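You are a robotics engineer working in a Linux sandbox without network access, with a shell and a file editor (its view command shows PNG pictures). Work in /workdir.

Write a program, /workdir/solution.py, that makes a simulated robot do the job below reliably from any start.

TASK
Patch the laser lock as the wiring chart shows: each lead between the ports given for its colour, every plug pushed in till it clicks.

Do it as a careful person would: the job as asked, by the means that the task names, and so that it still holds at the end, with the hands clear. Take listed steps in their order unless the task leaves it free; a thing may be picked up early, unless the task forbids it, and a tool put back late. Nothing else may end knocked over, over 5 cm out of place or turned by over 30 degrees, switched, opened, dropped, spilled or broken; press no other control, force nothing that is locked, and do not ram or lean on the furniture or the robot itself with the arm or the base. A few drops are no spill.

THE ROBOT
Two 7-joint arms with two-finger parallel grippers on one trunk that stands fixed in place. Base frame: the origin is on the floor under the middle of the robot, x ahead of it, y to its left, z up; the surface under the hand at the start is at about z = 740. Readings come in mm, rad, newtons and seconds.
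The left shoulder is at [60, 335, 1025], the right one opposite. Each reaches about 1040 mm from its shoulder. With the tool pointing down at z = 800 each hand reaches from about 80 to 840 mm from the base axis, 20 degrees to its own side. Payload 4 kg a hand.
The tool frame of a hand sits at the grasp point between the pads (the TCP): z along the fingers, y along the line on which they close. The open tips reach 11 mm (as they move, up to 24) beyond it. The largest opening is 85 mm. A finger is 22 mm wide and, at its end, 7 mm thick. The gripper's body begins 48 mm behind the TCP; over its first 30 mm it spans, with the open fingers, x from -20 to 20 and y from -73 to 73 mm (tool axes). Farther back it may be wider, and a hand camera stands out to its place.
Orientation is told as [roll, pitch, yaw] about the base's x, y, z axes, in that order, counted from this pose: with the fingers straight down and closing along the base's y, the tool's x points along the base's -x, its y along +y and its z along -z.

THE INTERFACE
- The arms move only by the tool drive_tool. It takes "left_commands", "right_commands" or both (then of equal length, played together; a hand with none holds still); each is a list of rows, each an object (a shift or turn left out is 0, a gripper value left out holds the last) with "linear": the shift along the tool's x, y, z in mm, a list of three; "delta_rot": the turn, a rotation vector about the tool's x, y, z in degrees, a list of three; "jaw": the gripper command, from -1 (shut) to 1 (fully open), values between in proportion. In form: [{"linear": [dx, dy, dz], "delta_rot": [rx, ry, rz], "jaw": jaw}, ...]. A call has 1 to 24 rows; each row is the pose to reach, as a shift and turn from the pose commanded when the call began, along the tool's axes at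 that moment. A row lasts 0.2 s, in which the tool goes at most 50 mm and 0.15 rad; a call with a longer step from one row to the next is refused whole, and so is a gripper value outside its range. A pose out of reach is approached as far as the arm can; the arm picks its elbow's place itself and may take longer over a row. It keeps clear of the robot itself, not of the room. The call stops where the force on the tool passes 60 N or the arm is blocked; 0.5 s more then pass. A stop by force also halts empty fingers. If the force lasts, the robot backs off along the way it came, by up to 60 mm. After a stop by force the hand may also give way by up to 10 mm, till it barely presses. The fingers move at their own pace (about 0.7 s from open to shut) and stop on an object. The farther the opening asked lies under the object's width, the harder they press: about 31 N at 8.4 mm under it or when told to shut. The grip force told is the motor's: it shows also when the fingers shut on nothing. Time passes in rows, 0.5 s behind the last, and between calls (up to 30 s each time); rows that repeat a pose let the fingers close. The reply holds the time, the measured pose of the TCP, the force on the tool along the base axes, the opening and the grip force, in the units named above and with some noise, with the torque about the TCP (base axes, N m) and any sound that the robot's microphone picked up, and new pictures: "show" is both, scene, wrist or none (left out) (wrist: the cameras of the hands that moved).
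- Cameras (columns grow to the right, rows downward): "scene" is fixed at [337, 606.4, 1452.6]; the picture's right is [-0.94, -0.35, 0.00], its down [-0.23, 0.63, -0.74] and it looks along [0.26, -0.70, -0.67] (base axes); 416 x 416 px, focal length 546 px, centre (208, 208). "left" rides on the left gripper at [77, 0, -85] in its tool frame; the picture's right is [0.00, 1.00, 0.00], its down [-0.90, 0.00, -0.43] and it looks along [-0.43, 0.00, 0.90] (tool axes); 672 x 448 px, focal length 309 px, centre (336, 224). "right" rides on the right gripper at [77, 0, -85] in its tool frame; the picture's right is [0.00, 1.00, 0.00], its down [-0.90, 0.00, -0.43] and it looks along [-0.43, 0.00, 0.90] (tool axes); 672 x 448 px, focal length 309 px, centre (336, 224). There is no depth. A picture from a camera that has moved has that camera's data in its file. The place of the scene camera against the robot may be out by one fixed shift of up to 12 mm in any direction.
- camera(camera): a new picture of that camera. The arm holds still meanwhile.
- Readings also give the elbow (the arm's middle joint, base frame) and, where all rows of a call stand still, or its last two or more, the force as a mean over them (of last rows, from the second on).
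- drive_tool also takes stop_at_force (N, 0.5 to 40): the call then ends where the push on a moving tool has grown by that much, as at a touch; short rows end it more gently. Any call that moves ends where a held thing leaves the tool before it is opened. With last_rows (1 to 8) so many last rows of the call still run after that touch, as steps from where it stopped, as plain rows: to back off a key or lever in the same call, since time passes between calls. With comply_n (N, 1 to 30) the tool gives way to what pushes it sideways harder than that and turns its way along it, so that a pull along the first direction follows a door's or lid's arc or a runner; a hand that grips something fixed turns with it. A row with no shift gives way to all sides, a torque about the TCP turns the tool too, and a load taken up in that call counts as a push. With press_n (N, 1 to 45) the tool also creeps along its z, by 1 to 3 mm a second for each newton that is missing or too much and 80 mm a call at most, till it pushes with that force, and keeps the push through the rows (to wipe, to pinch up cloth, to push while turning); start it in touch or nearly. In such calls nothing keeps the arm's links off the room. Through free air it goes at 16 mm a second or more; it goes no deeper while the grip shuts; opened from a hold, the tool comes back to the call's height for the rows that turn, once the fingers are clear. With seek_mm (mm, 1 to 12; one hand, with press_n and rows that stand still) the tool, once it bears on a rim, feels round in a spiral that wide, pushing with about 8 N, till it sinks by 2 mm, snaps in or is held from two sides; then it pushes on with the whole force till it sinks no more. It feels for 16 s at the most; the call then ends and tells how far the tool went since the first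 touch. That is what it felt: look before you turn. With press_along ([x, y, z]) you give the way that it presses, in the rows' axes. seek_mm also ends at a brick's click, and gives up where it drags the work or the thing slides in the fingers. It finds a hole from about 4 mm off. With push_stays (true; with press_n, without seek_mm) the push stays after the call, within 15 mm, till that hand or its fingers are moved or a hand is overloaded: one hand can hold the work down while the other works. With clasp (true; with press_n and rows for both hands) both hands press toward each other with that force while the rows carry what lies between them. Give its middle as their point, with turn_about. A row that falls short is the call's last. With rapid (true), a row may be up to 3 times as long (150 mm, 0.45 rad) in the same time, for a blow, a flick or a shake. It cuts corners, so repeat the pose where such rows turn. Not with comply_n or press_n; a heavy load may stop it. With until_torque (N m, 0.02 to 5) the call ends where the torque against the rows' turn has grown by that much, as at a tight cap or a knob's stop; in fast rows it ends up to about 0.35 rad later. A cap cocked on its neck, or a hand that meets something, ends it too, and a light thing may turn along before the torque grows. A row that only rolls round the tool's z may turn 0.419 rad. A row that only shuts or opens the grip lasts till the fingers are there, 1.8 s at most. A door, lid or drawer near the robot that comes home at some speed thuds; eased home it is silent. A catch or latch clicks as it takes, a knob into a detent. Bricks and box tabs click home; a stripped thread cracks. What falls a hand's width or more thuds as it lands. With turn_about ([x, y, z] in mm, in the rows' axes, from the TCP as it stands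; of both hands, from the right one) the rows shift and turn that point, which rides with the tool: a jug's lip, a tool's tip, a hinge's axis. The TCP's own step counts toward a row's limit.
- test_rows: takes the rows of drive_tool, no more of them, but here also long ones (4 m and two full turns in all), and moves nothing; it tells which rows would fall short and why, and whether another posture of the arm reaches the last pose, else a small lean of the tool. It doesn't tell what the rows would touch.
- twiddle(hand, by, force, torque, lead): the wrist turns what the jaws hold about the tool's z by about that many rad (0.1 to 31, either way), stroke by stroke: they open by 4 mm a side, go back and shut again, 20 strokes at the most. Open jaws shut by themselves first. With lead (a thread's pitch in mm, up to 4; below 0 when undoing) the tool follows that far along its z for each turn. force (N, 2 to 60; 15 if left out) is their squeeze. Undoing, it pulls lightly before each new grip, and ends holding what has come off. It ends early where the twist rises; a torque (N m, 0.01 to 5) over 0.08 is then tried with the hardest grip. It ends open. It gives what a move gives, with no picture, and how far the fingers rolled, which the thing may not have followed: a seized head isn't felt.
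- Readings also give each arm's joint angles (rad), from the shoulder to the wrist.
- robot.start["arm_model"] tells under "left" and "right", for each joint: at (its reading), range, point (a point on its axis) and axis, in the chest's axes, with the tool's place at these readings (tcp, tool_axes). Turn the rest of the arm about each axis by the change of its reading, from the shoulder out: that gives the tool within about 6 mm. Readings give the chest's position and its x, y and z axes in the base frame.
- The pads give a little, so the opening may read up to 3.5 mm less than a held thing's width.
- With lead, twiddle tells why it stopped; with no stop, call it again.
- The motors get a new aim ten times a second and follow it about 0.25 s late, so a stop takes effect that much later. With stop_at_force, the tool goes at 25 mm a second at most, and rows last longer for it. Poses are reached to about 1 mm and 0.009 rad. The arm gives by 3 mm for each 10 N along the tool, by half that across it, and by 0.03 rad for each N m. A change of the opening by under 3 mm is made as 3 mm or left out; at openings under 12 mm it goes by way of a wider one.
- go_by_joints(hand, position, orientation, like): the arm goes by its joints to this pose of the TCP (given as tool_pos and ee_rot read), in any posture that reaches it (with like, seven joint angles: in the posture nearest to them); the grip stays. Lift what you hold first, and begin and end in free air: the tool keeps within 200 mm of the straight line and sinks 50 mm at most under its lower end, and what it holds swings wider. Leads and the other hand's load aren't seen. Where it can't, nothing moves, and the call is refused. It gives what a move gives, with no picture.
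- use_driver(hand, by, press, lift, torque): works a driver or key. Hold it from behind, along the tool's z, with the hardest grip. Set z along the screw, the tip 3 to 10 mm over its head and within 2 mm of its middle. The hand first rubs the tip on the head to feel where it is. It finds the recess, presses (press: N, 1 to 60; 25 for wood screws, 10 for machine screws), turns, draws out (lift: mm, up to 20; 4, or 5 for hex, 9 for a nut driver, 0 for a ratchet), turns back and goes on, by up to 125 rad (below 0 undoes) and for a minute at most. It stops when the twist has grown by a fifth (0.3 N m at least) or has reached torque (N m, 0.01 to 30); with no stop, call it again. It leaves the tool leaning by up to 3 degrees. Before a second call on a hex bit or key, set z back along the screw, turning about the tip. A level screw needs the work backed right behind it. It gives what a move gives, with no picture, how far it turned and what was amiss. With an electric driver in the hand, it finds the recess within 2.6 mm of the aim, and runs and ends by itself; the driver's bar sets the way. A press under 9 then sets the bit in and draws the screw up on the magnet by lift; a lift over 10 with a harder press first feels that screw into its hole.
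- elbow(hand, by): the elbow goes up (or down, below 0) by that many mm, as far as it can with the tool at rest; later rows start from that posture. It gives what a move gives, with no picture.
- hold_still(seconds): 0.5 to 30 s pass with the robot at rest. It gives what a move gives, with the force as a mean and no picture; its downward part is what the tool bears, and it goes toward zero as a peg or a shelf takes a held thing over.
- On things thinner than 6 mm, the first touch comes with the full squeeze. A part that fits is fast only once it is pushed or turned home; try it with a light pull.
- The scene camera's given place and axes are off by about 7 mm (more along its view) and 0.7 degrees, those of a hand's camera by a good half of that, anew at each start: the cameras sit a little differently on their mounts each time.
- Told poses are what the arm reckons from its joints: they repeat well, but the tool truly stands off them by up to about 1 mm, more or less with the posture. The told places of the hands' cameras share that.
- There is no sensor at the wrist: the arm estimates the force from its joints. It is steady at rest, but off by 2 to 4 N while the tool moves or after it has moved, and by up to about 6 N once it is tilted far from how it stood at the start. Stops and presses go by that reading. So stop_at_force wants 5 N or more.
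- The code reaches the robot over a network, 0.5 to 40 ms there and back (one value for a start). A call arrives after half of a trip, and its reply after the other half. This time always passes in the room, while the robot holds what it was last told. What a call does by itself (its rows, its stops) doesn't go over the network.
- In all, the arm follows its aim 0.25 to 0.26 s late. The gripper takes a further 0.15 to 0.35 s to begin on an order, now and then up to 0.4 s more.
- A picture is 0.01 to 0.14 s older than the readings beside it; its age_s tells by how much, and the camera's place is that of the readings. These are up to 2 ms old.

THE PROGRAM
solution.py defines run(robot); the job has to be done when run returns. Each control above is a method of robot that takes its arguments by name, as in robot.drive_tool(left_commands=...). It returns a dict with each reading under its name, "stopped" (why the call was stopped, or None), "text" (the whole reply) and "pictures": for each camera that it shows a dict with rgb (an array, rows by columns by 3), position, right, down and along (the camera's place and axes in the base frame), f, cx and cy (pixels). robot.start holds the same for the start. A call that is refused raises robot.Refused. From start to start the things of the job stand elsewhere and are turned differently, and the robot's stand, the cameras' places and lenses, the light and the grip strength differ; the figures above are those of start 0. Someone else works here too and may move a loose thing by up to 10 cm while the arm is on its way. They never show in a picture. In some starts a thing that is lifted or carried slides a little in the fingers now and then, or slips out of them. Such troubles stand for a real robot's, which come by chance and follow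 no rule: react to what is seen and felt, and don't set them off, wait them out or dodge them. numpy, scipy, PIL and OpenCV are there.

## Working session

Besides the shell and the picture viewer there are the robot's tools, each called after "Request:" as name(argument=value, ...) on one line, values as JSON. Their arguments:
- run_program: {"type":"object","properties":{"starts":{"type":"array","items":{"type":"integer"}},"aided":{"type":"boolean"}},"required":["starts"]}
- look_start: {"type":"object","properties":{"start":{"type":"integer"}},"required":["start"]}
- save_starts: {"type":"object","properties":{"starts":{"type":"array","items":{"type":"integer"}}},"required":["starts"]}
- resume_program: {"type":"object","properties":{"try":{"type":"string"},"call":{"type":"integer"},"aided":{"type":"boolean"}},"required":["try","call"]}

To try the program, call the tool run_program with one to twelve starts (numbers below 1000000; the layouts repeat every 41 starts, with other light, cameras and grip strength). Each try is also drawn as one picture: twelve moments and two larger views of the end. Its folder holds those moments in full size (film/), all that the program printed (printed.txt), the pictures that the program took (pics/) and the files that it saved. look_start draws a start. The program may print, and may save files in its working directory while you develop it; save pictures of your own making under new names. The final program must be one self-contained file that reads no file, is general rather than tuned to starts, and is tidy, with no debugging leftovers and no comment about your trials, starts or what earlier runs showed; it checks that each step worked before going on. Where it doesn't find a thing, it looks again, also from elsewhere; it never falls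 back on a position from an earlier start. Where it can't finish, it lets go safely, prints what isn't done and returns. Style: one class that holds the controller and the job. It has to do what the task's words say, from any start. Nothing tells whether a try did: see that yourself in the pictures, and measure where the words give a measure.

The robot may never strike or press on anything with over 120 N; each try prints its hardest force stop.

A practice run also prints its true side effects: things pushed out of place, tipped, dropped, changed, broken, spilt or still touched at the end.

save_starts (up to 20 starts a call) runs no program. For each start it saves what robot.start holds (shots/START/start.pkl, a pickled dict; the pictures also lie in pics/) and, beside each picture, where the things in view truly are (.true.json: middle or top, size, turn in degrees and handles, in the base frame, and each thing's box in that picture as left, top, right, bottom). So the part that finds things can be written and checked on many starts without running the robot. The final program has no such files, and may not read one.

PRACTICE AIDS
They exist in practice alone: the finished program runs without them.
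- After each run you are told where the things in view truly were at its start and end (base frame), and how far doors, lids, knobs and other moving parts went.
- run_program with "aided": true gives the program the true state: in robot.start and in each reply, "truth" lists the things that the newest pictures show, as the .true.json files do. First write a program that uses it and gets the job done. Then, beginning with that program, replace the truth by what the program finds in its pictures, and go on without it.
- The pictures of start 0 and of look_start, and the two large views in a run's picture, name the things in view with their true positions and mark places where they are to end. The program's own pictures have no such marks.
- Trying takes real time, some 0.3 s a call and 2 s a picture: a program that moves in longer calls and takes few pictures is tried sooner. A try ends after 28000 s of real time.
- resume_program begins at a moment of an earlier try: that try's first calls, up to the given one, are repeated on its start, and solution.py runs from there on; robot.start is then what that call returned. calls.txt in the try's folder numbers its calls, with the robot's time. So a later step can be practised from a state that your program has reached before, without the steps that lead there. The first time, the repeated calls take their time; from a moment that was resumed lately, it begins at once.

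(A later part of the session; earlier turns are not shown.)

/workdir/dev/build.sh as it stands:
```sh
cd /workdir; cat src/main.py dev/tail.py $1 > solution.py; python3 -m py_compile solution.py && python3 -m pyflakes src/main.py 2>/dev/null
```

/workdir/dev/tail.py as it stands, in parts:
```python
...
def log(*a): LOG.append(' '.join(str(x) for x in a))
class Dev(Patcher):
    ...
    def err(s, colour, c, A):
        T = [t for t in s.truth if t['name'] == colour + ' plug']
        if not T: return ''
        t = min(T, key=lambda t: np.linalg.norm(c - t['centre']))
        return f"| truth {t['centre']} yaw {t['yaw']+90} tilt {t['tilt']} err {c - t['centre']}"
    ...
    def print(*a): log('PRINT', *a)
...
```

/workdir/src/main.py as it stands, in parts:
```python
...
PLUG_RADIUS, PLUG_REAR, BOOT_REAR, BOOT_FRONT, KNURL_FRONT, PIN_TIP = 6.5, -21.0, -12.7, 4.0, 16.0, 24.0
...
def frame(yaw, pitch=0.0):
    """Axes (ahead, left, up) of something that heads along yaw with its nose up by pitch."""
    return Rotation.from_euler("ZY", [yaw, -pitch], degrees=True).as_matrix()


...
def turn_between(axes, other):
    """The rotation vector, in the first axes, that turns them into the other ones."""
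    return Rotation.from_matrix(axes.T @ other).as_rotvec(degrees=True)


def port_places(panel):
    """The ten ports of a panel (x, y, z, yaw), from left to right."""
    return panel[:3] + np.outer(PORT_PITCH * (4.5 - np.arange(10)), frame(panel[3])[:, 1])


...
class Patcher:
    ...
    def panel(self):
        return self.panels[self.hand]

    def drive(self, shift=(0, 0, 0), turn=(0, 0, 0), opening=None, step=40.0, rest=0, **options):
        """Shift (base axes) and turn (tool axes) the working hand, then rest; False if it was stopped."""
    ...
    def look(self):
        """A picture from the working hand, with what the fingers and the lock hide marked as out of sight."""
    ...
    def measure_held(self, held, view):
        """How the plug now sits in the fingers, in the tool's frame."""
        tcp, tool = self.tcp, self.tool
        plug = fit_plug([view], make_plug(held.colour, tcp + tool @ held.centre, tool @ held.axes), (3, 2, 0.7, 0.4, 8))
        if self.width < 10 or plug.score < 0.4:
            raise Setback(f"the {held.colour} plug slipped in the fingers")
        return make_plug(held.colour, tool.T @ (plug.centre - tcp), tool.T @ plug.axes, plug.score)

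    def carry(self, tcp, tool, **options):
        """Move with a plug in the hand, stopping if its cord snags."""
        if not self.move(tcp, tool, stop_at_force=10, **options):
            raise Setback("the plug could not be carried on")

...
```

```bash
cd /workdir; grep -c "HELD.*truth" runs/*/log.txt | grep -v ":0"; grep -h "HELD.*truth" $(grep -l "HELD.*truth" runs/*/log.txt | tail -2) | cut -c1-230 | head -32; cat > dev/f1.py <<'E'
import glob,re,sys,numpy as np
rows=[]
for r in sys.argv[1:]:
  for f in sorted(glob.glob(f'/workdir/runs/{r}_*/log.txt')):
    L=open(f).read().split('\n'); H=[]; P=None; first=False
    for l in L:
        if l.startswith('CHOOSE'): H=[]; first=True; port=l.split()[-3]; hand=l.split()[-2]
        m=re.match(r'  HELD \[(.*?)\] tilt (\S+)',l)
        if m: H.append([*map(float,m[1].split()),float(m[2])])
        if l.strip()=='PUSH': P=[]
        m=re.search(r'p\[(.*?)\] r\[(.*?)\] F\[(.*?)\]',l)
        if m and P is not None: P.append([*map(float,m[1].split(',')),*map(float,m[2].split()),*map(float,m[3].split())])
        if 'PUSHED' in l:
            if first and len(H)==2:
                P=np.array(P); rows.append([-P[:,6].min(),H[0][3],H[1][3],H[1][3]-H[0][3],H[1][0]-H[0][0],H[1][2]-H[0][2],H[1][2],int(port),hand=='left','click' in l, int(f.split('start')[1].split('/')[0])])
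            first=False; P=None
R=np.array(rows,float); names='F t1 t2 dt dx dz z2 port left click'.split()
print(len(R),'mean F',R[:,0].mean().round(1),'sd',R[:,0].std().round(1),'max',R[:,0].max(),'clicks',R[:,9].sum())
for i,n in enumerate(names[1:-1],1): print(n,'mean %.1f sd %.1f corr %.2f'%(R[:,i].mean(),R[:,i].std(),np.corrcoef(R[:,0],R[:,i])[0,1]))
print({int(s):(R[R[:,10]==s,0].mean().round(1)) for s in set(R[:,10])})
E
python3 dev/f1.py 023; python3 dev/f1.py 019
```

```text
runs/009_start1/log.txt:18
runs/010_start1/log.txt:12
runs/011_start1/log.txt:16
runs/011_start4/log.txt:16
runs/013_start14/log.txt:21
runs/013_start3/log.txt:22
runs/013_start6/log.txt:23
  HELD [-5.8  0.5 21.6] tilt -9.6 prior [-5.  -0.  20.7] red [ 403.8 -120.2  770.4] yaw 10 pitch 0.2 score 1.00 0.000 | truth [405.0, -120.0, 771.0] yaw 10.0 tilt 90 err [-1.2 -0.2 -0.6]
  HELD [-5.5  0.5 21.7] tilt -10.2 prior [-4.6 -0.  20.9] red [392.  -57.2 770.9] yaw 14 pitch -0.1 score 1.00 0.000 | truth [394.0, -57.0, 772.0] yaw 14.0 tilt 90 err [-2.  -0.2 -1.1]
  HELD [-5.9  0.6 22.2] tilt -6.1 prior [-5.5  0.5 21.7] red [445.5 -37.3 781.8] yaw -0 pitch 4.3 score 0.70 0.000 | truth [447.0, -38.0, 784.0] yaw -1.0 tilt 93 err [-1.5  0.7 -2.2]
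  HELD [-6.1 -0.7 21.9] tilt -9.3 prior [-4.7 -0.  20.9] blue [401.3 234.3 770.2] yaw 14 pitch 0.8 score 0.90 0.000 | truth [402.0, 235.0, 771.0] yaw 14.0 tilt 90 err [-0.7 -0.7 -0.8]
  HELD [-6.9 -0.7 22. ] tilt -9.6 prior [-4.7  0.  20.7] blue [417.7 197.1 770.3] yaw -4 pitch 0.4 score 0.90 0.000 | truth [418.0, 198.0, 771.0] yaw -5.0 tilt 90 err [-0.3 -0.9 -0.7]
  HELD [-5.3 -0.4 21. ] tilt -10.7 prior [-4.5 -0.  20.7] yellow [403.3  26.5 771.4] yaw 34 pitch -0.5 score 0.90 0.000 | truth [405.0, 28.0, 772.0] yaw 34.0 tilt 90 err [-1.7 -1.5 -0.6]
  HELD [-5.1 -0.3 20.8] tilt -8.8 prior [-4.4  0.  20.7] yellow [449.6  68.  771.4] yaw 34 pitch 1.1 score 0.87 0.000 | truth [451.0, 69.0, 771.0] yaw 33.0 tilt 90 err [-1.4 -1.   0.4]
  HELD [-4.9  0.4 21.3] tilt -10.5 prior [-4.3  0.  20.7] green [ 357.7 -176.8  770.8] yaw -11 pitch -0.5 score 1.00 0.000 | truth [360.0, -177.0, 771.0] yaw -11.0 tilt 90 err [-2.3  0.2 -0.2]
  HELD [-4.6  0.2 25.2] tilt -12.4 prior [-4.  -0.  24.1] green [404.4 -94.6 770.6] yaw -2 pitch -2.5 score 1.00 0.000 | truth [406.0, -95.0, 772.0] yaw -2.0 tilt 89 err [-1.6  0.4 -1.4]
  HELD [-4.6  0.6 25.8] tilt -9.5 prior [-4.6  0.2 25.2] green [446.4   8.4 781.5] yaw -0 pitch 2.8 score 0.70 0.000 | truth [448.0, 8.0, 783.0] yaw -1.0 tilt 91 err [-1.6  0.4 -1.5]
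  HELD [-4.7 -0.2 21.1] tilt -12.1 prior [-4.4 -0.  20.3] green [ 356.  -228.4  771.8] yaw -66 pitch -1.7 score 0.93 0.000 | truth [357.0, -230.0, 772.0] yaw -66.0 tilt 90 err [-1.   1.6 -0.2]
  HELD [-4.9  0.3 21.4] tilt -11.9 prior [-4.7 -0.2 21.1] green [444.6 -83.3 782. ] yaw -1 pitch 0.4 score 0.70 0.000 | truth [447.0, -84.0, 783.0] yaw -1.0 tilt 92 err [-2.4  0.7 -1. ]
  HELD [-5.3  0.1 21.9] tilt -9.9 prior [-4.5  0.  20.9] red [ 409.5 -124.5  770.8] yaw -24 pitch 0.0 score 1.00 0.000 | truth [411.0, -125.0, 772.0] yaw -24.0 tilt 90 err [-1.5  0.5 -1.2]
  HELD [-6.4  0.3 22.7] tilt -8.7 prior [-5.3  0.1 21.9] red [ 445.1 -129.8  781.6] yaw -0 pitch 1.3 score 0.70 0.000 | truth [446.0, -130.0, 783.0] yaw 0.0 tilt 90 err [-0.9  0.2 -1.4]
  HELD [-4.8 -0.2 20.3] tilt -11.1 prior [-4.7 -0.  20.4] yellow [455.9  62.5 772.4] yaw 34 pitch -0.9 score 0.73 0.000 | truth [458.0, 64.0, 772.0] yaw 33.0 tilt 90 err [-2.1 -1.5  0.4]
  HELD [-6.  -0.5 21.1] tilt -10.9 prior [-4.8 -0.2 20.3] yellow [448.5  53.2 781.5] yaw 0 pitch 0.4 score 0.70 0.000 | truth [450.0, 54.0, 782.0] yaw -1.0 tilt 91 err [-1.5 -0.8 -0.5]
  HELD [-5.4 -0.8 20.8] tilt -11.0 prior [-4.7 -0.  20.3] yellow [364.9  84.4 771.6] yaw 27 pitch -0.8 score 0.90 0.000 | truth [367.0, 86.0, 772.0] yaw 27.0 tilt 90 err [-2.1 -1.6 -0.4]
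  HELD [-6.6 -0.7 21.7] tilt -10.5 prior [-5.4 -0.8 20.8] yellow [449.4 191.5 781.2] yaw -0 pitch 0.5 score 0.70 0.000 | truth [451.0, 192.0, 782.0] yaw -1.0 tilt 91 err [-1.6 -0.5 -0.8]
  HELD [-6.5 -0.4 20.8] tilt -12.7 prior [-5.5 -0.  19.5] blue [421.8 147.6 771.3] yaw -19 pitch -2.9 score 0.90 0.000 | truth [422.0, 148.0, 773.0] yaw -20.0 tilt 86 err [-0.2 -0.4 -1.7]
  HELD [-6.7 -0.4 21.6] tilt -11.7 prior [-6.5 -0.4 20.8] blue [447.5  99.6 781.2] yaw -1 pitch 0.9 score 0.70 0.000 | truth [446.0, 100.0, 783.0] yaw -1.0 tilt 88 err [ 1.5 -0.4 -1.8]
  HELD [-6.  -0.2 22.1] tilt -8.8 prior [-4.7  0.  21. ] blue [420.1 172.6 770.8] yaw 58 pitch 1.3 score 0.94 0.000 | truth [421.0, 174.0, 772.0] yaw 58.0 tilt 90 err [-0.9 -1.4 -1.2]
  HELD [-7.  -0.7 22.7] tilt -8.7 prior [-6.  -0.2 22.1] blue [448.7 144.9 781.4] yaw 0 pitch 0.2 score 0.70 0.000 | truth [449.0, 146.0, 783.0] yaw -1.0 tilt 89 err [-0.3 -1.1 -1.6]
  HELD [-5.5 -1.3 21.3] tilt -12.9 prior [-5.   0.  20.7] blue [424.3 262.1 770.8] yaw 10 pitch -3.0 score 1.00 0.000 | truth [426.0, 264.0, 771.0] yaw 10.0 tilt 88 err [-1.7 -1.9 -0.2]
  HELD [-6.2 -1.6 21.9] tilt -11.1 prior [-5.5 -1.3 21.3] blue [507.7 162.5 781.7] yaw 0 pitch 1.7 score 0.70 0.000 | truth [509.0, 164.0, 783.0] yaw 1.0 tilt 91 err [-1.3 -1.5 -1.3]
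  HELD [-4.7 -1.2 20. ] tilt -13.4 prior [-4.6 -0.  19.5] yellow [448.3 197.4 771.9] yaw -29 pitch -3.6 score 1.00 0.000 | truth [451.0, 197.0, 772.0] yaw -29.0 tilt 90 err [-2.7  0.4 -0.1]
  HELD [-5.2  0.  22.2] tilt -9.9 prior [-4.4  0.  21.2] blue [416.1 335.3 770.5] yaw 64 pitch 0.1 score 1.00 0.000 | truth [417.0, 338.0, 772.0] yaw 64.0 tilt 90 err [-0.9 -2.7 -1.5]
  HELD [-5.1 -1.3 19.4] tilt -16.7 prior [-5.1 -0.  18.8] yellow [502.1 252.7 773. ] yaw -23 pitch -6.7 score 1.00 0.000 | truth [505.0, 253.0, 773.0] yaw -24.0 tilt 85 err [-2.9 -0.3 -0. ]
  HELD [-4.8 -1.2 19.5] tilt -15.1 prior [-5.1 -1.3 19.4] yellow [507.4 254.3 781.8] yaw -0 pitch 1.4 score 0.70 0.000 | truth [510.0, 256.0, 782.0] yaw 0.0 tilt 91 err [-2.6 -1.7 -0.2]
  HELD [-5.7  0.3 21.9] tilt -11.1 prior [-4.7 -0.  21.1] green [409.7 -59.9 770.9] yaw -24 pitch -1.2 score 0.90 0.000 | truth [411.0, -61.0, 772.0] yaw -24.0 tilt 90 err [-1.3  1.1 -1.1]
  HELD [-6.2  0.8 22.5] tilt -11.0 prior [-5.7  0.3 21.9] green [507.  -18.1 782. ] yaw -0 pitch 0.1 score 0.70 0.000 | truth [508.0, -19.0, 783.0] yaw 0.0 tilt 91 err [-1.   0.9 -1. ]
  HELD [-5.1  0.1 21.8] tilt -12.4 prior [-4.8  0.  20.7] green [ 383.2 -127.   771.7] yaw -61 pitch -2.4 score 0.90 0.000 | truth [385.0, -129.0, 772.0] yaw -60.0 tilt 90 err [-1.8  2.  -0.3]
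  HELD [-5.9 -0.4 21.7] tilt -11.1 prior [-4.8 -0.  20.6] yellow [376.2 179.  772.8] yaw -65 pitch -1.3 score 0.95 0.000 | truth [378.0, 177.0, 774.0] yaw -65.0 tilt 90 err [-1.8  2.  -1.2]
72 mean F 20.2 sd 4.4 max 29.7 clicks 71.0
t1 mean -10.9 sd 2.4 corr 0.21
t2 mean -8.9 sd 2.6 corr 0.37
dt mean 2.1 sd 1.3 corr 0.36
dx mean -0.9 sd 0.6 corr 0.12
dz mean 0.9 sd 0.3 corr 0.05
z2 mean 23.1 sd 1.0 corr 0.07
port mean 4.5 sd 2.3 corr -0.16
left mean 0.5 sd 0.5 corr 0.07
{18: np.float64(20.6), 20: np.float64(22.0), 21: np.float64(16.9), 22: np.float64(23.8), 24: np.float64(18.8), 25: np.float64(20.3), 26: np.float64(21.9), 28: np.float64(19.0), 29: np.float64(18.4)}
45 mean F 16.2 sd 5.1 max 34.0 clicks 39.0
t1 mean -11.4 sd 2.5 corr 0.01
t2 mean -9.9 sd 2.9 corr 0.01
dt mean 1.5 sd 1.1 corr 0.01
dx mean -0.6 sd 0.6 corr -0.20
dz mean 0.6 sd 0.4 corr 0.26
z2 mean 22.4 sd 1.3 corr 0.12
port mean 4.4 sd 2.3 corr 0.20
left mean 0.4 sd 0.5 corr -0.34
{9: np.float64(18.0), 10: np.float64(16.4), 11: np.float64(16.2), 13: np.float64(14.5), 15: np.float64(16.7), 17: np.float64(14.8)}
```

```bash
cd /workdir; cat > /tmp/r.py <<'E'
# ===== experiment: click force against pitch bias and wrist compensation =====
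class Dev(Dev):
    bias = 0; comp = 0; gain = 0.1; n = 0
    def aim(s, held, tip):
        axes = frame(s.panel[3], s.bias); tool = axes @ held.axes.T
        return tip - PIN_TIP * axes[:, 0] - tool @ held.centre, tool
    def push(s, port, feel_rim):
        axes = frame(s.panel[3]); square = s.tool
        start, idle, step, turn, peak, out, trace = s.tcp, s.force, 6 * axes[:, 0], np.zeros(3), 0, 'short', []
        for _ in range(30):
            ok = s.drive(step, turn, step=2, rest=2)
            depth, (load, *side) = (s.tcp - start) @ axes[:, 0], (idle - s.force) @ axes
            peak = max(peak, load); trace.append(f'{depth:.1f}:{load:.0f}')
            if 'snap' in str(s.now.get('heard', '')): out = 'click'; break
            if depth > 19 or load > 29 or not ok: break
            step = axes @ np.r_[2.0, -s.gain * np.array(side)]
            turn = s.comp * turn_between(s.tool, square) * (load > 3)
        dev = turn_between(square, s.tool)
        s.drive(s.tcp - s.commanded[s.hand][0] + 0.5 * axes[:, 0], turn_between(s.commanded[s.hand][1], square), step=5, rest=2)
        log(f'EXP port {port} {s.hand} bias {s.bias} comp {s.comp} peak {peak:.1f} {out} dev {dev} side {np.array(side)}', *trace)
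        if out == 'click' or 'snap' in str(s.now.get('heard', '')): s.filled.add(port)
        return out
    def insert(s, held, port):
        s.n += 1
        for s.comp, s.bias in ((0, 0), (1, 0), (0, 3), (1, 3), (0, -3), (1, -3), (0, 6), (1, 6), (0, 0), (1, 0)):
            s.filled.discard(port)
            held = s.measure_held(held, s.look())
            super().insert(held, port)
            s.drive(-30 * frame(s.panel[3])[:, 0], step=4, rest=2)
            s.filled.discard(port); s.bias = 0
            held = s.measure_held(held, s.look())
            s.carry(*s.aim(held, port_places(s.panel)[port] - 28 * frame(s.panel[3])[:, 0]), rest=3)
        super().insert(held, port)
        if s.n >= 2: raise SystemError
E
bash dev/build.sh /tmp/r.py
```

```text
(no output)
```

Request:
run_program(starts=[22,26,20], aided=true)

```text
start 22: the program ran to its end; ended at 1377 s after 1047 calls; force stops 0; side effects: lock yellow lead a is still touched; picture: runs/026_start22/film.png
truly, at the start (base frame, mm): yellow patch lead middle [305.0, -26.0, 743.0]; yellow plug middle [414.0, 7.0, 746.0], turned -90.0 degrees; yellow plug middle [414.0, -59.0, 746.0], turned -90.0 degrees; blue patch lead middle [278.0, 186.0, 743.0]; blue plug middle [388.0, 154.0, 746.0], turned -123.0 degrees; blue plug middle [352.0, 99.0, 746.0], turned -123.0 degrees; green patch lead middle [323.0, -280.0, 743.0]; green plug middle [413.0, -209.0, 746.0], turned -69.0 degrees; green plug middle [437.0, -270.0, 746.0], turned -69.0 degrees; red patch lead middle [292.0, -116.0, 743.0]; red plug middle [405.0, -94.0, 746.0], turned -95.0 degrees; red plug middle [398.0, -159.0, 746.0], turned -95.0 degrees; coil spacer middle [530.0, -437.0, 779.0], turned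 -90.0 degrees; coil spacer middle [530.0, -485.0, 779.0], turned -90.0 degrees; trap coil middle [400.0, -479.0, 749.0], turned -86.0 degrees; coil spacer middle [530.0, -533.0, 779.0], turned -90.0 degrees
truly, at the end (base frame, mm): yellow patch lead middle [359.0, 68.0, 755.0]; yellow plug middle [489.0, 131.0, 783.0], turned -90.0 degrees; yellow plug middle [417.0, -57.0, 747.0], turned -127.0 degrees; blue patch lead middle [383.0, 56.0, 761.0]; blue plug middle [488.0, 85.0, 781.0], turned -89.0 degrees; blue plug middle [491.0, 39.0, 781.0], turned -88.0 degrees; green patch lead middle [323.0, -280.0, 743.0]; green plug middle [413.0, -209.0, 746.0], turned -69.0 degrees; green plug middle [437.0, -270.0, 746.0], turned -69.0 degrees; red patch lead middle [292.0, -116.0, 743.0]; red plug middle [405.0, -94.0, 746.0], turned -95.0 degrees; red plug middle [398.0, -159.0, 746.0], turned -95.0 degrees; lock chassis middle [574.0, -29.0, 790.0], turned -89.0 degrees; heat shield middle [490.0, 385.0, 797.0], turned -90.0 degrees; steel nozzle middle [365.0, 360.0, 762.0], turned -90.0 degrees; coil spacer middle [530.0, -437.0, 779.0], turned -90.0 degrees
cent call last):
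  File "solution.py", line 1146, in run
    try: d.run()
         ~~~~~^^
  File "solution.py", line 1057, in run
    self.patch_one()
    ~~~~~~~~~~~~~~^^
  File "solution.py", line 1026, in patch_one
    self.insert(held, port)
    ~~~~~~~~~~~^^^^^^^^^^^^
  File "solution.py", line 1184, in insert
    if s.n >= 2: raise SystemError
                 ^^^^^^^^^^^^^^^^^
SystemError

2 filled; t 1377.4 ; notes 6

start 26: the program ran to its end; ended at 647 s after 487 calls; force stops 0; side effects: lock green lead a is still touched; picture: runs/026_start26/film.png
truly, at the start (base frame, mm): yellow patch lead middle [412.0, 53.0, 744.0]; yellow plug middle [495.0, 126.0, 746.0], turned -74.0 degrees; yellow plug middle [533.0, 60.0, 746.0], turned -69.0 degrees; blue patch lead middle [415.0, 197.0, 743.0]; blue plug middle [515.0, 252.0, 746.0], turned -78.0 degrees; blue plug middle [529.0, 187.0, 746.0], turned -78.0 degrees; green patch lead middle [402.0, -179.0, 743.0]; green plug middle [515.0, -199.0, 746.0], turned -117.0 degrees; green plug middle [485.0, -258.0, 746.0], turned -117.0 degrees; red patch lead middle [414.0, 26.0, 745.0]; red plug middle [529.0, 1.0, 747.0], turned -115.0 degrees; red plug middle [493.0, -52.0, 746.0], turned -121.0 degrees; steel nozzle middle [465.0, 410.0, 762.0], turned -90.0 degrees; heat shield middle [590.0, 435.0, 797.0], turned -90.0 degrees; nozzle gasket middle [445.0, 490.0, 759.0], turned -90.0 degrees; gasket peg middle [445.0, 490.0, 751.0], turned -90.0 degrees
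truly, at the end (base frame, mm): yellow patch lead middle [463.0, 109.0, 756.0]; yellow plug middle [595.0, 164.0, 781.0], turned -88.0 degrees; yellow plug middle [536.0, 56.0, 747.0], turned -66.0 degrees; blue patch lead middle [415.0, 197.0, 743.0]; blue plug middle [515.0, 252.0, 746.0], turned -78.0 degrees; blue plug middle [529.0, 187.0, 746.0], turned -78.0 degrees; green patch lead middle [465.0, -95.0, 757.0]; green plug middle [594.0, -20.0, 785.0], turned -91.0 degrees; green plug middle [488.0, -254.0, 747.0], turned -158.0 degrees; red patch lead middle [415.0, 28.0, 744.0]; red plug middle [529.0, 2.0, 747.0], turned -120.0 degrees; red plug middle [492.0, -54.0, 747.0], turned -121.0 degrees; lock chassis middle [680.0, 4.0, 790.0], turned -89.0 degrees; steel nozzle middle [465.0, 410.0, 762.0], turned -90.0 degrees; heat shield middle [590.0, 435.0, 797.0], turned -90.0 degrees; gasket peg middle [445.0, 490.0, 751.0], turned -90.0 degrees
cent call last):
  File "solution.py", line 1146, in run
    try: d.run()
         ~~~~~^^
  File "solution.py", line 1057, in run
    self.patch_one()
    ~~~~~~~~~~~~~~^^
  File "solution.py", line 1026, in patch_one
    self.insert(held, port)
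    ~~~~~~~~~~~^^^^^^^^^^^^
  File "solution.py", line 1184, in insert
    if s.n >= 2: raise SystemError
                 ^^^^^^^^^^^^^^^^^
SystemError

1 filled; t 647.1 ; notes 0

start 20: the program ran to its end; ended at 608 s after 432 calls; force stops 0; side effects: lock green lead a is still touched; picture: runs/026_start20/film.png
truly, at the start (base frame, mm): yellow patch lead middle [329.0, -42.0, 743.0]; yellow plug middle [419.0, 28.0, 746.0], turned -69.0 degrees; yellow plug middle [443.0, -33.0, 746.0], turned -69.0 degrees; blue patch lead middle [281.0, 152.0, 743.0]; blue plug middle [395.0, 146.0, 746.0], turned -110.0 degrees; blue plug middle [372.0, 84.0, 746.0], turned -110.0 degrees; green patch lead middle [333.0, -360.0, 743.0]; green plug middle [436.0, -312.0, 746.0], turned -82.0 degrees; green plug middle [445.0, -378.0, 746.0], turned -82.0 degrees; red patch lead middle [312.0, -204.0, 743.0]; red plug middle [388.0, -119.0, 746.0], turned -59.0 degrees; red plug middle [423.0, -175.0, 746.0], turned -59.0 degrees; coil spacer middle [530.0, -487.0, 779.0], turned -90.0 degrees; coil spacer middle [530.0, -535.0, 779.0], turned -90.0 degrees; lock chassis middle [578.0, -105.0, 790.0], turned -90.0 degrees; trap coil middle [400.0, -529.0, 749.0], turned -86.0 degrees
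truly, at the end (base frame, mm): yellow patch lead middle [329.0, -42.0, 743.0]; yellow plug middle [419.0, 28.0, 746.0], turned -69.0 degrees; yellow plug middle [443.0, -33.0, 746.0], turned -69.0 degrees; blue patch lead middle [281.0, 152.0, 743.0]; blue plug middle [395.0, 146.0, 746.0], turned -110.0 degrees; blue plug middle [372.0, 84.0, 746.0], turned -110.0 degrees; green patch lead middle [383.0, -221.0, 759.0]; green plug middle [492.0, -126.0, 782.0], turned -92.0 degrees; green plug middle [451.0, -368.0, 747.0], turned -140.0 degrees; red patch lead middle [348.0, -246.0, 750.0]; red plug middle [405.0, -171.0, 747.0], turned -83.0 degrees; red plug middle [488.0, -264.0, 781.0], turned -90.0 degrees; lock chassis middle [574.0, -105.0, 790.0], turned -91.0 degrees; heat shield middle [490.0, 335.0, 797.0], turned -90.0 degrees; nozzle gasket middle [345.0, 390.0, 759.0], turned -90.0 degrees; steel nozzle middle [365.0, 310.0, 762.0], turned -90.0 degrees
cent call last):
  File "solution.py", line 1146, in run
    try: d.run()
         ~~~~~^^
  File "solution.py", line 1057, in run
    self.patch_one()
    ~~~~~~~~~~~~~~^^
  File "solution.py", line 1026, in patch_one
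    self.insert(held, port)
    ~~~~~~~~~~~^^^^^^^^^^^^
  File "solution.py", line 1184, in insert
    if s.n >= 2: raise SystemError
                 ^^^^^^^^^^^^^^^^^
SystemError

1 filled; t 608.3 ; notes 2
```

```bash
cd /workdir; for d in runs/026_*; do echo == $d; python3 - $d <<'E'
import sys,re
L=open(sys.argv[1]+'/log.txt').read().split('\n'); h=''
for l in L:
    if 'HELD' in l:
        m=re.search(r'HELD (\[.*?\]) tilt (\S+).*pitch (\S+).*?(tilt (\d+) err.*)?$',l); t=re.search(r'tilt (\d+) err (.*)',l)
        h=f"H{m[1]} {m[2]} est {m[3]} true {int(t[1])-90 if t else '?'}"
    if l.startswith('EXP'):
        a=l.split(' dev ')[0][4:]; tr=l.split(']')[-1].split()
        print(a,'|',h,'|',' '.join(tr[-5:]))
    if l.startswith('PRINT'): print(l)
E
done | cut -c1-200
```

```text
== runs/026_start20
port 8 right bias 0 comp 0 peak 20.9 click | H[-7.2  0.4 24. ] -7.5 est 3.1 true 1 | 10.9:13 11.3:16 12.1:19 13.4:21 16.4:18
port 8 right bias 0 comp 1 peak 18.5 click | H[-9.5  0.6 26.3] -10.3 est 2.2 true -1 | 10.4:11 10.9:14 12.3:16 12.8:18 16.8:15
port 8 right bias 3 comp 0 peak 15.8 click | H[-18.2   0.5  30. ] -10.8 est 3.1 true 1 | 4.8:10 5.3:13 6.0:15 8.4:14 9.7:16
PRINT Trying again: the red plug slipped in the fingers.
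port 6 right bias 0 comp 0 peak 28.4 click | H[-8.1  0.5 23.9] -3.5 est 7.2 true 3 | 12.3:23 13.2:25 13.9:26 14.8:28 19.8:22
port 6 right bias 0 comp 1 peak 30.8 short | H[-6.7  0.4 24.5] 1.6 est 2.8 true -5 | 10.8:19 11.2:23 11.7:25 11.8:28 12.6:31
port 6 right bias 3 comp 0 peak 28.6 click | H[-6.3  0.7 24.6] 1.5 est 2.3 true -6 | 12.5:21 13.1:24 13.3:27 14.8:29 20.3:23
port 6 right bias 3 comp 1 peak 19.2 click | H[-2.8  0.4 24. ] 0.9 est -0.6 true -5 | 11.8:11 12.3:13 12.8:17 13.0:19 16.9:18
PRINT Trying again: the red plug sits badly in the fingers.
port 5 right bias 0 comp 0 peak 27.9 short | H[-8.   0.5 24.4] -5.6 est 1.8 true -3 | 16.3:28 16.9:28 17.4:28 18.4:28 19.3:28
port 5 right bias 0 comp 1 peak 24.3 click | H[ 0.1  0.5 22.8] -8.6 est -1.9 true -3 | 10.8:17 11.1:20 11.5:22 11.7:24 15.1:22
port 5 right bias 3 comp 0 peak 22.2 click | H[-0.4  0.3 23. ] -10.4 est 0.8 true -1 | 11.0:13 11.5:16 12.0:19 12.9:22 16.5:19
port 5 right bias 3 comp 1 peak 21.4 click | H[-0.6  0.1 22.8] -11.9 est 0.0 true -2 | 10.8:12 11.1:15 11.4:18 12.4:21 16.1:17
port 5 right bias -3 comp 0 peak 28.6 short | H[-0.4  0.5 22.6] -14.7 est -0.2 true -2 | 12.7:28 12.8:28 12.9:28 13.1:28 13.3:29
port 5 right bias -3 comp 1 peak 29.0 short | H[-0.2  0.4 22.7] -15.3 est 0.5 true -2 | 10.8:22 10.9:25 11.7:28 11.8:29 11.7:29
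port 5 right bias 6 comp 0 peak 19.5 click | H[-0.2  0.4 23.2] -17.1 est 1.5 true -1 | 11.5:10 12.5:14 12.8:16 13.4:19 17.0:17
port 5 right bias 6 comp 1 peak 26.8 click | H[ 0.7  0.5 22.5] -21.5 est -0.9 true -2 | 12.2:20 12.4:24 12.6:27 14.5:26 16.6:27
port 5 right bias 0 comp 0 peak 29.8 short | H[ 1.   0.3 22.1] -23.9 est -0.4 true -2 | 10.8:19 10.9:21 11.3:25 11.8:27 11.9:30
port 5 right bias 0 comp 1 peak 24.8 click | H[ 1.2  0.4 22. ] -28.5 est -0.2 true -1 | 11.5:15 11.9:19 12.0:21 12.8:25 16.3:21
port 5 right bias 0 comp 1 peak 21.2 click | H[ 1.2  0.7 21.7] -30.4 est 0.2 true 0 | 10.6:12 10.5:14 11.2:17 11.7:21 15.8:18
== runs/026_start22
port 3 left bias 0 comp 0 peak 29.9 short | H[-7.6  0.7 24.6] -6.3 est 4.1 true 0 | 11.0:19 11.3:22 11.5:24 12.1:27 12.2:30
port 3 left bias 0 comp 1 peak 30.4 short | H[-9.1  0.8 26.8] -7.1 est 2.1 true -4 | 11.8:21 12.2:24 12.3:25 12.8:28 12.9:30
port 3 left bias 3 comp 0 peak 30.5 short | H[-10.3   1.   27.6] -9.7 est 0.5 true -5 | 15.0:22 15.3:24 15.4:26 16.1:27 16.3:30
port 3 left bias 3 comp 1 peak 22.5 click | H[-11.1   0.9  28.6] -13.3 est 1.1 true -4 | 15.4:17 15.8:18 16.1:21 16.4:23 20.8:22
port 3 left bias -3 comp 0 peak 26.7 short | H[-18.5   0.6  32.5] -16.7 est 3.5 true 1 | 12.0:26 14.5:26 17.0:25 18.2:26 19.8:27
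port 3 left bias -3 comp 1 peak 25.4 short | H[-10.2   0.7  30.6] -7.7 est -0.6 true -9 | 14.1:20 14.1:23 14.3:25 16.6:25 19.2:25
port 3 left bias 6 comp 0 peak 28.1 short | H[-5.   0.6 30.6] -13.1 est 0.7 true -8 | 16.6:20 17.0:23 17.4:26 18.2:25 19.3:28
port 3 left bias 6 comp 1 peak 17.5 click | H[-3.7  0.7 30.3] -19.1 est -0.3 true -6 | 15.4:11 16.2:13 16.4:16 16.7:17 20.0:16
port 3 left bias 0 comp 0 peak 26.0 short | H[-8.6  1.  34.7] -25.1 est 3.2 true -1 | 13.9:21 14.1:26 17.2:26 18.5:25 20.9:25
port 3 left bias 0 comp 1 peak 23.3 short | H[-0.9  0.5 30.5] -23.3 est -3.8 true -9 | 15.8:19 15.8:20 16.6:22 17.8:23 19.5:22
port 3 left bias 0 comp 1 peak 20.7 click | H[ 2.6  0.6 28.9] -25.8 est -0.1 true -4 | 14.5:17 15.2:18 15.7:19 16.7:21 20.4:18
port 2 left bias 0 comp 0 peak 29.5 short | H[-6.9  0.8 24.8] -5.5 est 3.5 true -1 | 12.2:27 15.2:23 15.3:26 17.6:26 17.6:29
port 2 left bias 0 comp 1 peak 29.9 short | H[-5.   0.8 24.8] -3.6 est 1.9 true -6 | 12.1:17 12.3:20 13.1:24 13.2:27 13.3:30
port 2 left bias 3 comp 0 peak 28.5 click | H[-4.5  0.9 25. ] -5.1 est 0.6 true -7 | 13.2:21 14.6:23 14.7:27 14.8:28 19.8:22
port 2 left bias 3 comp 1 peak 31.7 short | H[-4.3  0.6 25.2] -1.2 est 0.0 true -9 | 14.2:25 14.3:28 16.6:29 16.8:29 16.9:32
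PRINT Trying again: the blue plug sits badly in the fingers.
PRINT Trying again: the plug could not be carried on.
port 2 left bias 0 comp 0 peak 27.6 click | H[-6.1  0.7 25.8] -7.3 est -0.1 true -3 | 11.8:21 11.9:24 13.0:25 14.5:28 18.9:22
port 2 left bias 0 comp 1 peak 30.0 short | H[-5.   0.7 26.9] -2.8 est 4.2 true -3 | 11.8:21 12.2:24 12.4:26 14.7:27 14.9:30
port 2 left bias 3 comp 0 peak 28.3 click | H[-2.5  0.6 26.7] -4.1 est -0.2 true -8 | 13.5:25 14.4:27 16.4:26 16.6:28 22.6:21
port 2 left bias 3 comp 1 peak 23.6 click | H[ 1.6  0.8 25.4] -3.9 est 0.3 true -6 | 12.0:17 12.6:21 12.7:24 13.9:23 18.0:21
PRINT Trying again: the blue plug sits badly in the fingers.
port 2 left bias 0 comp 0 peak 30.6 short | H[-6.3  0.6 26. ] -4.7 est -0.3 true -5 | 12.4:21 12.5:24 12.6:27 15.2:27 15.7:31
port 2 left bias 0 comp 1 peak 29.2 short | H[-4.6  0.8 26.9] -3.9 est 1.8 true -6 | 12.0:20 12.4:22 13.0:24 12.9:27 14.1:29
port 2 left bias 3 comp 0 peak 29.8 short | H[-3.8  0.9 27. ] -6.0 est -0.6 true -8 | 12.7:19 13.5:22 13.6:25 13.8:27 14.1:30
port 2 left bias 3 comp 1 peak 26.5 click | H[-3.7  0.4 27. ] -9.9 est -1.5 true -8 | 14.3:18 14.5:20 15.1:23 15.3:27 19.3:22
port 2 left bias -3 comp 0 peak 32.3 short | H[-3.3  0.8 26.8] -11.5 est -0.4 true -7 | 13.2:22 13.3:24 13.4:27 13.6:29 13.8:32
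port 2 left bias -3 comp 1 peak 31.1 short | H[-3.4  0.7 27.2] -14.5 est -0.4 true -7 | 12.9:17 13.0:21 12.9:26 13.0:27 13.3:31
port 2 left bias 6 comp 0 peak 18.6 click | H[-4.   0.6 27.8] -18.2 est -0.8 true -6 | 15.5:12 15.8:13 16.1:15 16.9:18 19.9:19
port 2 left bias 6 comp 1 peak 16.1 click | H[-3.9  0.5 28.7] -27.0 est 1.0 true -4 | 14.0:10 14.4:11 14.9:14 17.2:16 18.8:15
port 2 left bias 0 comp 0 peak 28.7 short | H[-5.4  0.6 30.6] -28.8 est 1.5 true -4 | 16.9:22 17.1:24 18.0:25 18.2:28 19.9:29
port 2 left bias 0 comp 1 peak 23.5 click | H[-1.8  0.4 27.9] -32.1 est -1.8 true -6 | 14.8:18 15.1:22 15.7:23 16.9:24 19.3:23
PRINT Trying again: the plug could not be carried on.
port 2 left bias 0 comp 0 peak 30.4 short | H[-7.5  0.7 26.4] -5.0 est 3.4 true -1 | 10.6:21 10.8:23 10.9:25 11.7:28 11.8:30
port 2 left bias 0 comp 1 peak 26.1 click | H[-8.2  0.6 27.2] -10.5 est 0.7 true -3 | 12.1:20 12.6:23 12.8:25 13.5:26 17.8:23
port 2 left bias 3 comp 0 peak 17.6 click | H[-14.4   0.8  30. ] -11.1 est 2.2 true 0 | 12.9:11 13.4:12 14.0:15 14.4:18 17.2:15
PRINT Trying again: the blue plug slipped in the fingers.
PRINT Trying again: the plug could not be carried on.
port 1 left bias 0 comp 0 peak 15.5 click | H[-6.9  0.8 22.8] -8.2 est 1.9 true 0 | 8.3:8 9.2:11 9.9:13 10.5:16 14.0:14
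port 1 left bias 0 comp 1 peak 15.1 click | H[-6.6  1.1 22.7] -8.6 est 0.4 true -1 | 8.1:6 8.9:9 9.3:12 10.0:15 12.8:15
port 1 left bias 3 comp 0 peak 15.1 click | H[-7.1  0.9 23.5] -8.8 est 0.1 true -2 | 9.3:9 9.7:10 10.8:12 11.1:15 14.3:14
port 1 left bias 3 comp 1 peak 15.0 click | H[-7.4  0.8 23.1] -9.0 est -1.1 true -4 | 10.1:7 11.0:10 11.5:11 12.1:15 15.7:11
port 1 left bias -3 comp 0 peak 26.7 click | H[-6.8  1.  22.7] -12.7 est -1.2 true -3 | 11.2:20 11.3:22 12.7:24 12.8:27 17.7:21
port 1 left bias -3 comp 1 peak 29.5 short | H[-8.3  0.9 23.5] -8.7 est -1.4 true -5 | 11.6:15 11.7:19 11.7:21 12.6:25 12.8:29
port 1 left bias 6 comp 0 peak 16.5 click | H[-9.4  1.  23.5] -6.5 est 0.9 true -5 | 13.2:8 13.6:11 14.4:15 15.0:17 18.8:14
port 1 left bias 6 comp 1 peak 13.5 click | H[-8.2  1.  22.5] -11.9 est -2.4 true -5 | 12.5:6 13.0:9 13.5:11 14.0:14 17.3:11
port 1 left bias 0 comp 0 peak 21.4 click | H[-8.4  1.  21.5] -13.6 est -0.9 true -4 | 11.6:13 12.0:15 12.0:18 12.6:21 16.7:16
port 1 left bias 0 comp 1 peak 20.8 click | H[-7.5  1.1 21.1] -13.9 est -0.2 true -2 | 11.4:12 12.0:15 12.6:18 12.8:21 16.7:16
port 1 left bias 0 comp 1 peak 17.7 click | H[-8.2  1.2 21. ] -15.2 est -0.6 true -3 | 12.3:11 12.4:14 13.2:17 13.7:18 17.4:17
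== runs/026_start26
port 1 left bias 0 comp 0 peak 20.7 click | H[-8.3 -1.8 23.8] -7.5 est 3.0 true 0 | 10.3:13 11.2:16 11.3:18 11.7:21 16.0:17
port 1 left bias 0 comp 1 peak 31.7 short | H[-9.2 -1.7 25. ] -5.2 est 2.4 true -2 | 11.1:20 11.7:23 11.8:26 12.7:28 12.8:32
port 1 left bias 3 comp 0 peak 20.4 click | H[-9.3 -1.9 25.1] -7.4 est 0.1 true -4 | 12.6:13 12.8:16 13.2:18 14.0:20 18.2:16
port 1 left bias 3 comp 1 peak 18.7 click | H[-9.9 -1.9 26. ] -9.3 est 0.5 true -3 | 13.1:11 13.3:14 13.7:16 14.3:19 18.0:16
port 1 left bias -3 comp 0 peak 29.3 short | H[-10.9  -2.1  26.7] -11.3 est 1.1 true -4 | 13.1:14 13.2:18 13.3:22 13.3:26 13.5:29
port 1 left bias -3 comp 1 peak 31.3 short | H[-10.8  -1.7  26.8] -14.8 est 0.7 true -4 | 13.2:19 13.4:23 13.9:26 14.3:28 14.5:31
port 1 left bias 6 comp 0 peak 16.9 click | H[-10.5  -2.1  27.8] -19.2 est -0.6 true -4 | 15.4:10 15.7:11 16.3:14 16.8:17 20.8:13
port 1 left bias 6 comp 1 peak 16.2 click | H[-11.4  -1.6  28.5] -23.5 est -0.9 true -4 | 16.3:9 16.9:12 17.1:13 18.0:16 21.5:13
port 1 left bias 0 comp 0 peak 21.8 short | H[-11.8  -1.7  29.7] -26.5 est 1.0 true -3 | 16.9:12 17.4:14 17.9:17 18.4:19 19.1:22
port 1 left bias 0 comp 1 peak 18.8 click | H[-10.   -1.8  28.4] -28.4 est -0.1 true -4 | 15.3:10 15.9:13 16.8:17 17.3:19 21.0:15
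port 1 left bias 0 comp 1 peak 17.0 click | H[-11.4  -1.8  29.8] -31.0 est -0.9 true -3 | 17.3:8 17.8:11 18.0:15 18.4:17 22.2:15
port 5 right bias 0 comp 0 peak 22.7 click | H[-9.6 -0.  23.6] -6.5 est 3.6 true 0 | 12.6:18 13.1:20 14.7:21 14.8:23 18.8:19
port 5 right bias 0 comp 1 peak 23.5 click | H[-8.   0.1 23.7] -5.0 est -0.3 true -4 | 11.8:17 12.1:21 12.4:21 13.5:24 17.7:20
port 5 right bias 3 comp 0 peak 19.6 click | H[-7.9  0.1 24.3] -5.4 est -0.7 true -5 | 12.3:13 12.6:14 13.5:18 13.8:20 17.6:16
port 5 right bias 3 comp 1 peak 17.7 click | H[-7.8 -0.1 24.9] -6.5 est -1.8 true -6 | 13.1:11 13.3:12 13.8:15 15.0:18 17.3:15
port 5 right bias -3 comp 0 peak 31.1 short | H[-8.3  0.1 25.3] -8.6 est 0.0 true -5 | 12.7:19 12.9:22 13.0:25 13.7:28 13.9:31
port 5 right bias -3 comp 1 peak 29.4 short | H[-7.7  0.2 25.6] -11.0 est -0.6 true -6 | 12.8:20 13.0:24 13.8:26 13.9:28 14.7:29
port 5 right bias 6 comp 0 peak 11.5 click | H[-6.8  0.2 25.1] -11.2 est -0.5 true -6 | 12.9:7 13.8:9 14.4:11 14.7:12 17.5:11
port 5 right bias 6 comp 1 peak 13.0 click | H[-7.5  0.4 25.7] -13.5 est 0.3 true -5 | 13.9:8 14.9:11 15.7:13 16.8:13 19.0:13
port 5 right bias 0 comp 0 peak 31.1 short | H[-7.4 -0.1 26.1] -16.2 est 0.0 true -6 | 15.1:22 15.2:25 15.3:27 16.1:29 16.2:31
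port 5 right bias 0 comp 1 peak 29.1 short | H[-7.5  0.  26.3] -19.1 est 0.5 true -5 | 16.0:25 16.1:28 16.2:28 16.3:29 16.5:29
port 5 right bias 0 comp 1 peak 29.5 short | H[-7.3 -0.2 26.4] -21.7 est 0.4 true -4 | 14.7:20 15.0:22 15.1:25 15.3:27 15.7:30
```

```bash
cd /workdir; ls dev; cat dev/s3.py; cat dev/lib.py 2>/dev/null | head -40; ls runs/026_start20/pics | head -5; diff <(sed -n '/^def colour_maps/,/^def make_view/p' src/v4.py) <(sed -n '/^def colour_maps/,/^def make_view/p' src/main.py)
```

```text
B.sh
S.sh
ba0.pkl
ba0.py
base.py
build.sh
cal.pkl
col.py
ed.py
f1.py
kin.py
lay.py
m.png
m1.png
m2.png
mm.py
mont.py
nb.py
nb2.py
off.py
q.py
r0.py
resume.py
rows.pkl
s1.py
s2.py
s3.py
showD.py
stress.py
sum.py
summ.py
t1.py
t10.py
t11.py
t12.py
t13.py
t14.py
t2.py
t3.py
t4.py
t5.py
t6.py
t7.py
t8.py
t9.py
tail.py
"""top-down crops for the sight_plug look that follows each given CHOOSE call: s3.py RUN:call ..."""
import sys,re
from off import *
ims=[]
for a in sys.argv[1:]:
    run,calls=a.split(':'); D=load(run); L=open(f'/workdir/runs/{run}/log.txt').read()
    for call in calls.split(','):
        m=re.search(r'CHOOSE (\w+) \[(.*?)\].* #'+call+'\n',L); c=np.array([float(x) for x in m[2].split()])
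        d=[d for d in D if d['call']>int(call)][0]
        v,_=viewof(d); g=np.stack(np.meshgrid(np.linspace(85,-85,255),np.linspace(70,-130,300)),-1)
        im=cv2.remap(v.rgb[:,:,::-1].copy(),project(v,c+np.dstack([g[...,1],g[...,0],0*g[...,0]])).astype(np.float32),None,cv2.INTER_CUBIC)
        cv2.putText(im,run[9:]+':'+call+m[1][0],(4,16),0,.55,(255,255,255),2); ims.append(im)
while len(ims)%5: ims.append(ims[0]*0)
cv2.imwrite('/tmp/a.png',np.vstack([np.hstack(ims[i:i+5]) for i in range(0,len(ims),5)]))
000_left.json
000_left.png
000_right.json
000_right.png
000_scene.json
10c10,13
<     masks = {c: (strength[c] > least[c]).astype(np.float32) for c in COLOURS}
---
>     # Red and yellow are told from copper and orange by their hue, and a mask ends where its colour has fallen to half.
>     hue = {"red": g - b < 0.26 * (r - b), "yellow": r - g < 0.31 * (r - b)}
>     masks = {c: ((strength[c] > np.maximum(least[c], 0.56 * cv2.dilate(strength[c], np.ones((5, 5))))) & hue.get(c, True))
>              .astype(np.float32) for c in COLOURS}
```

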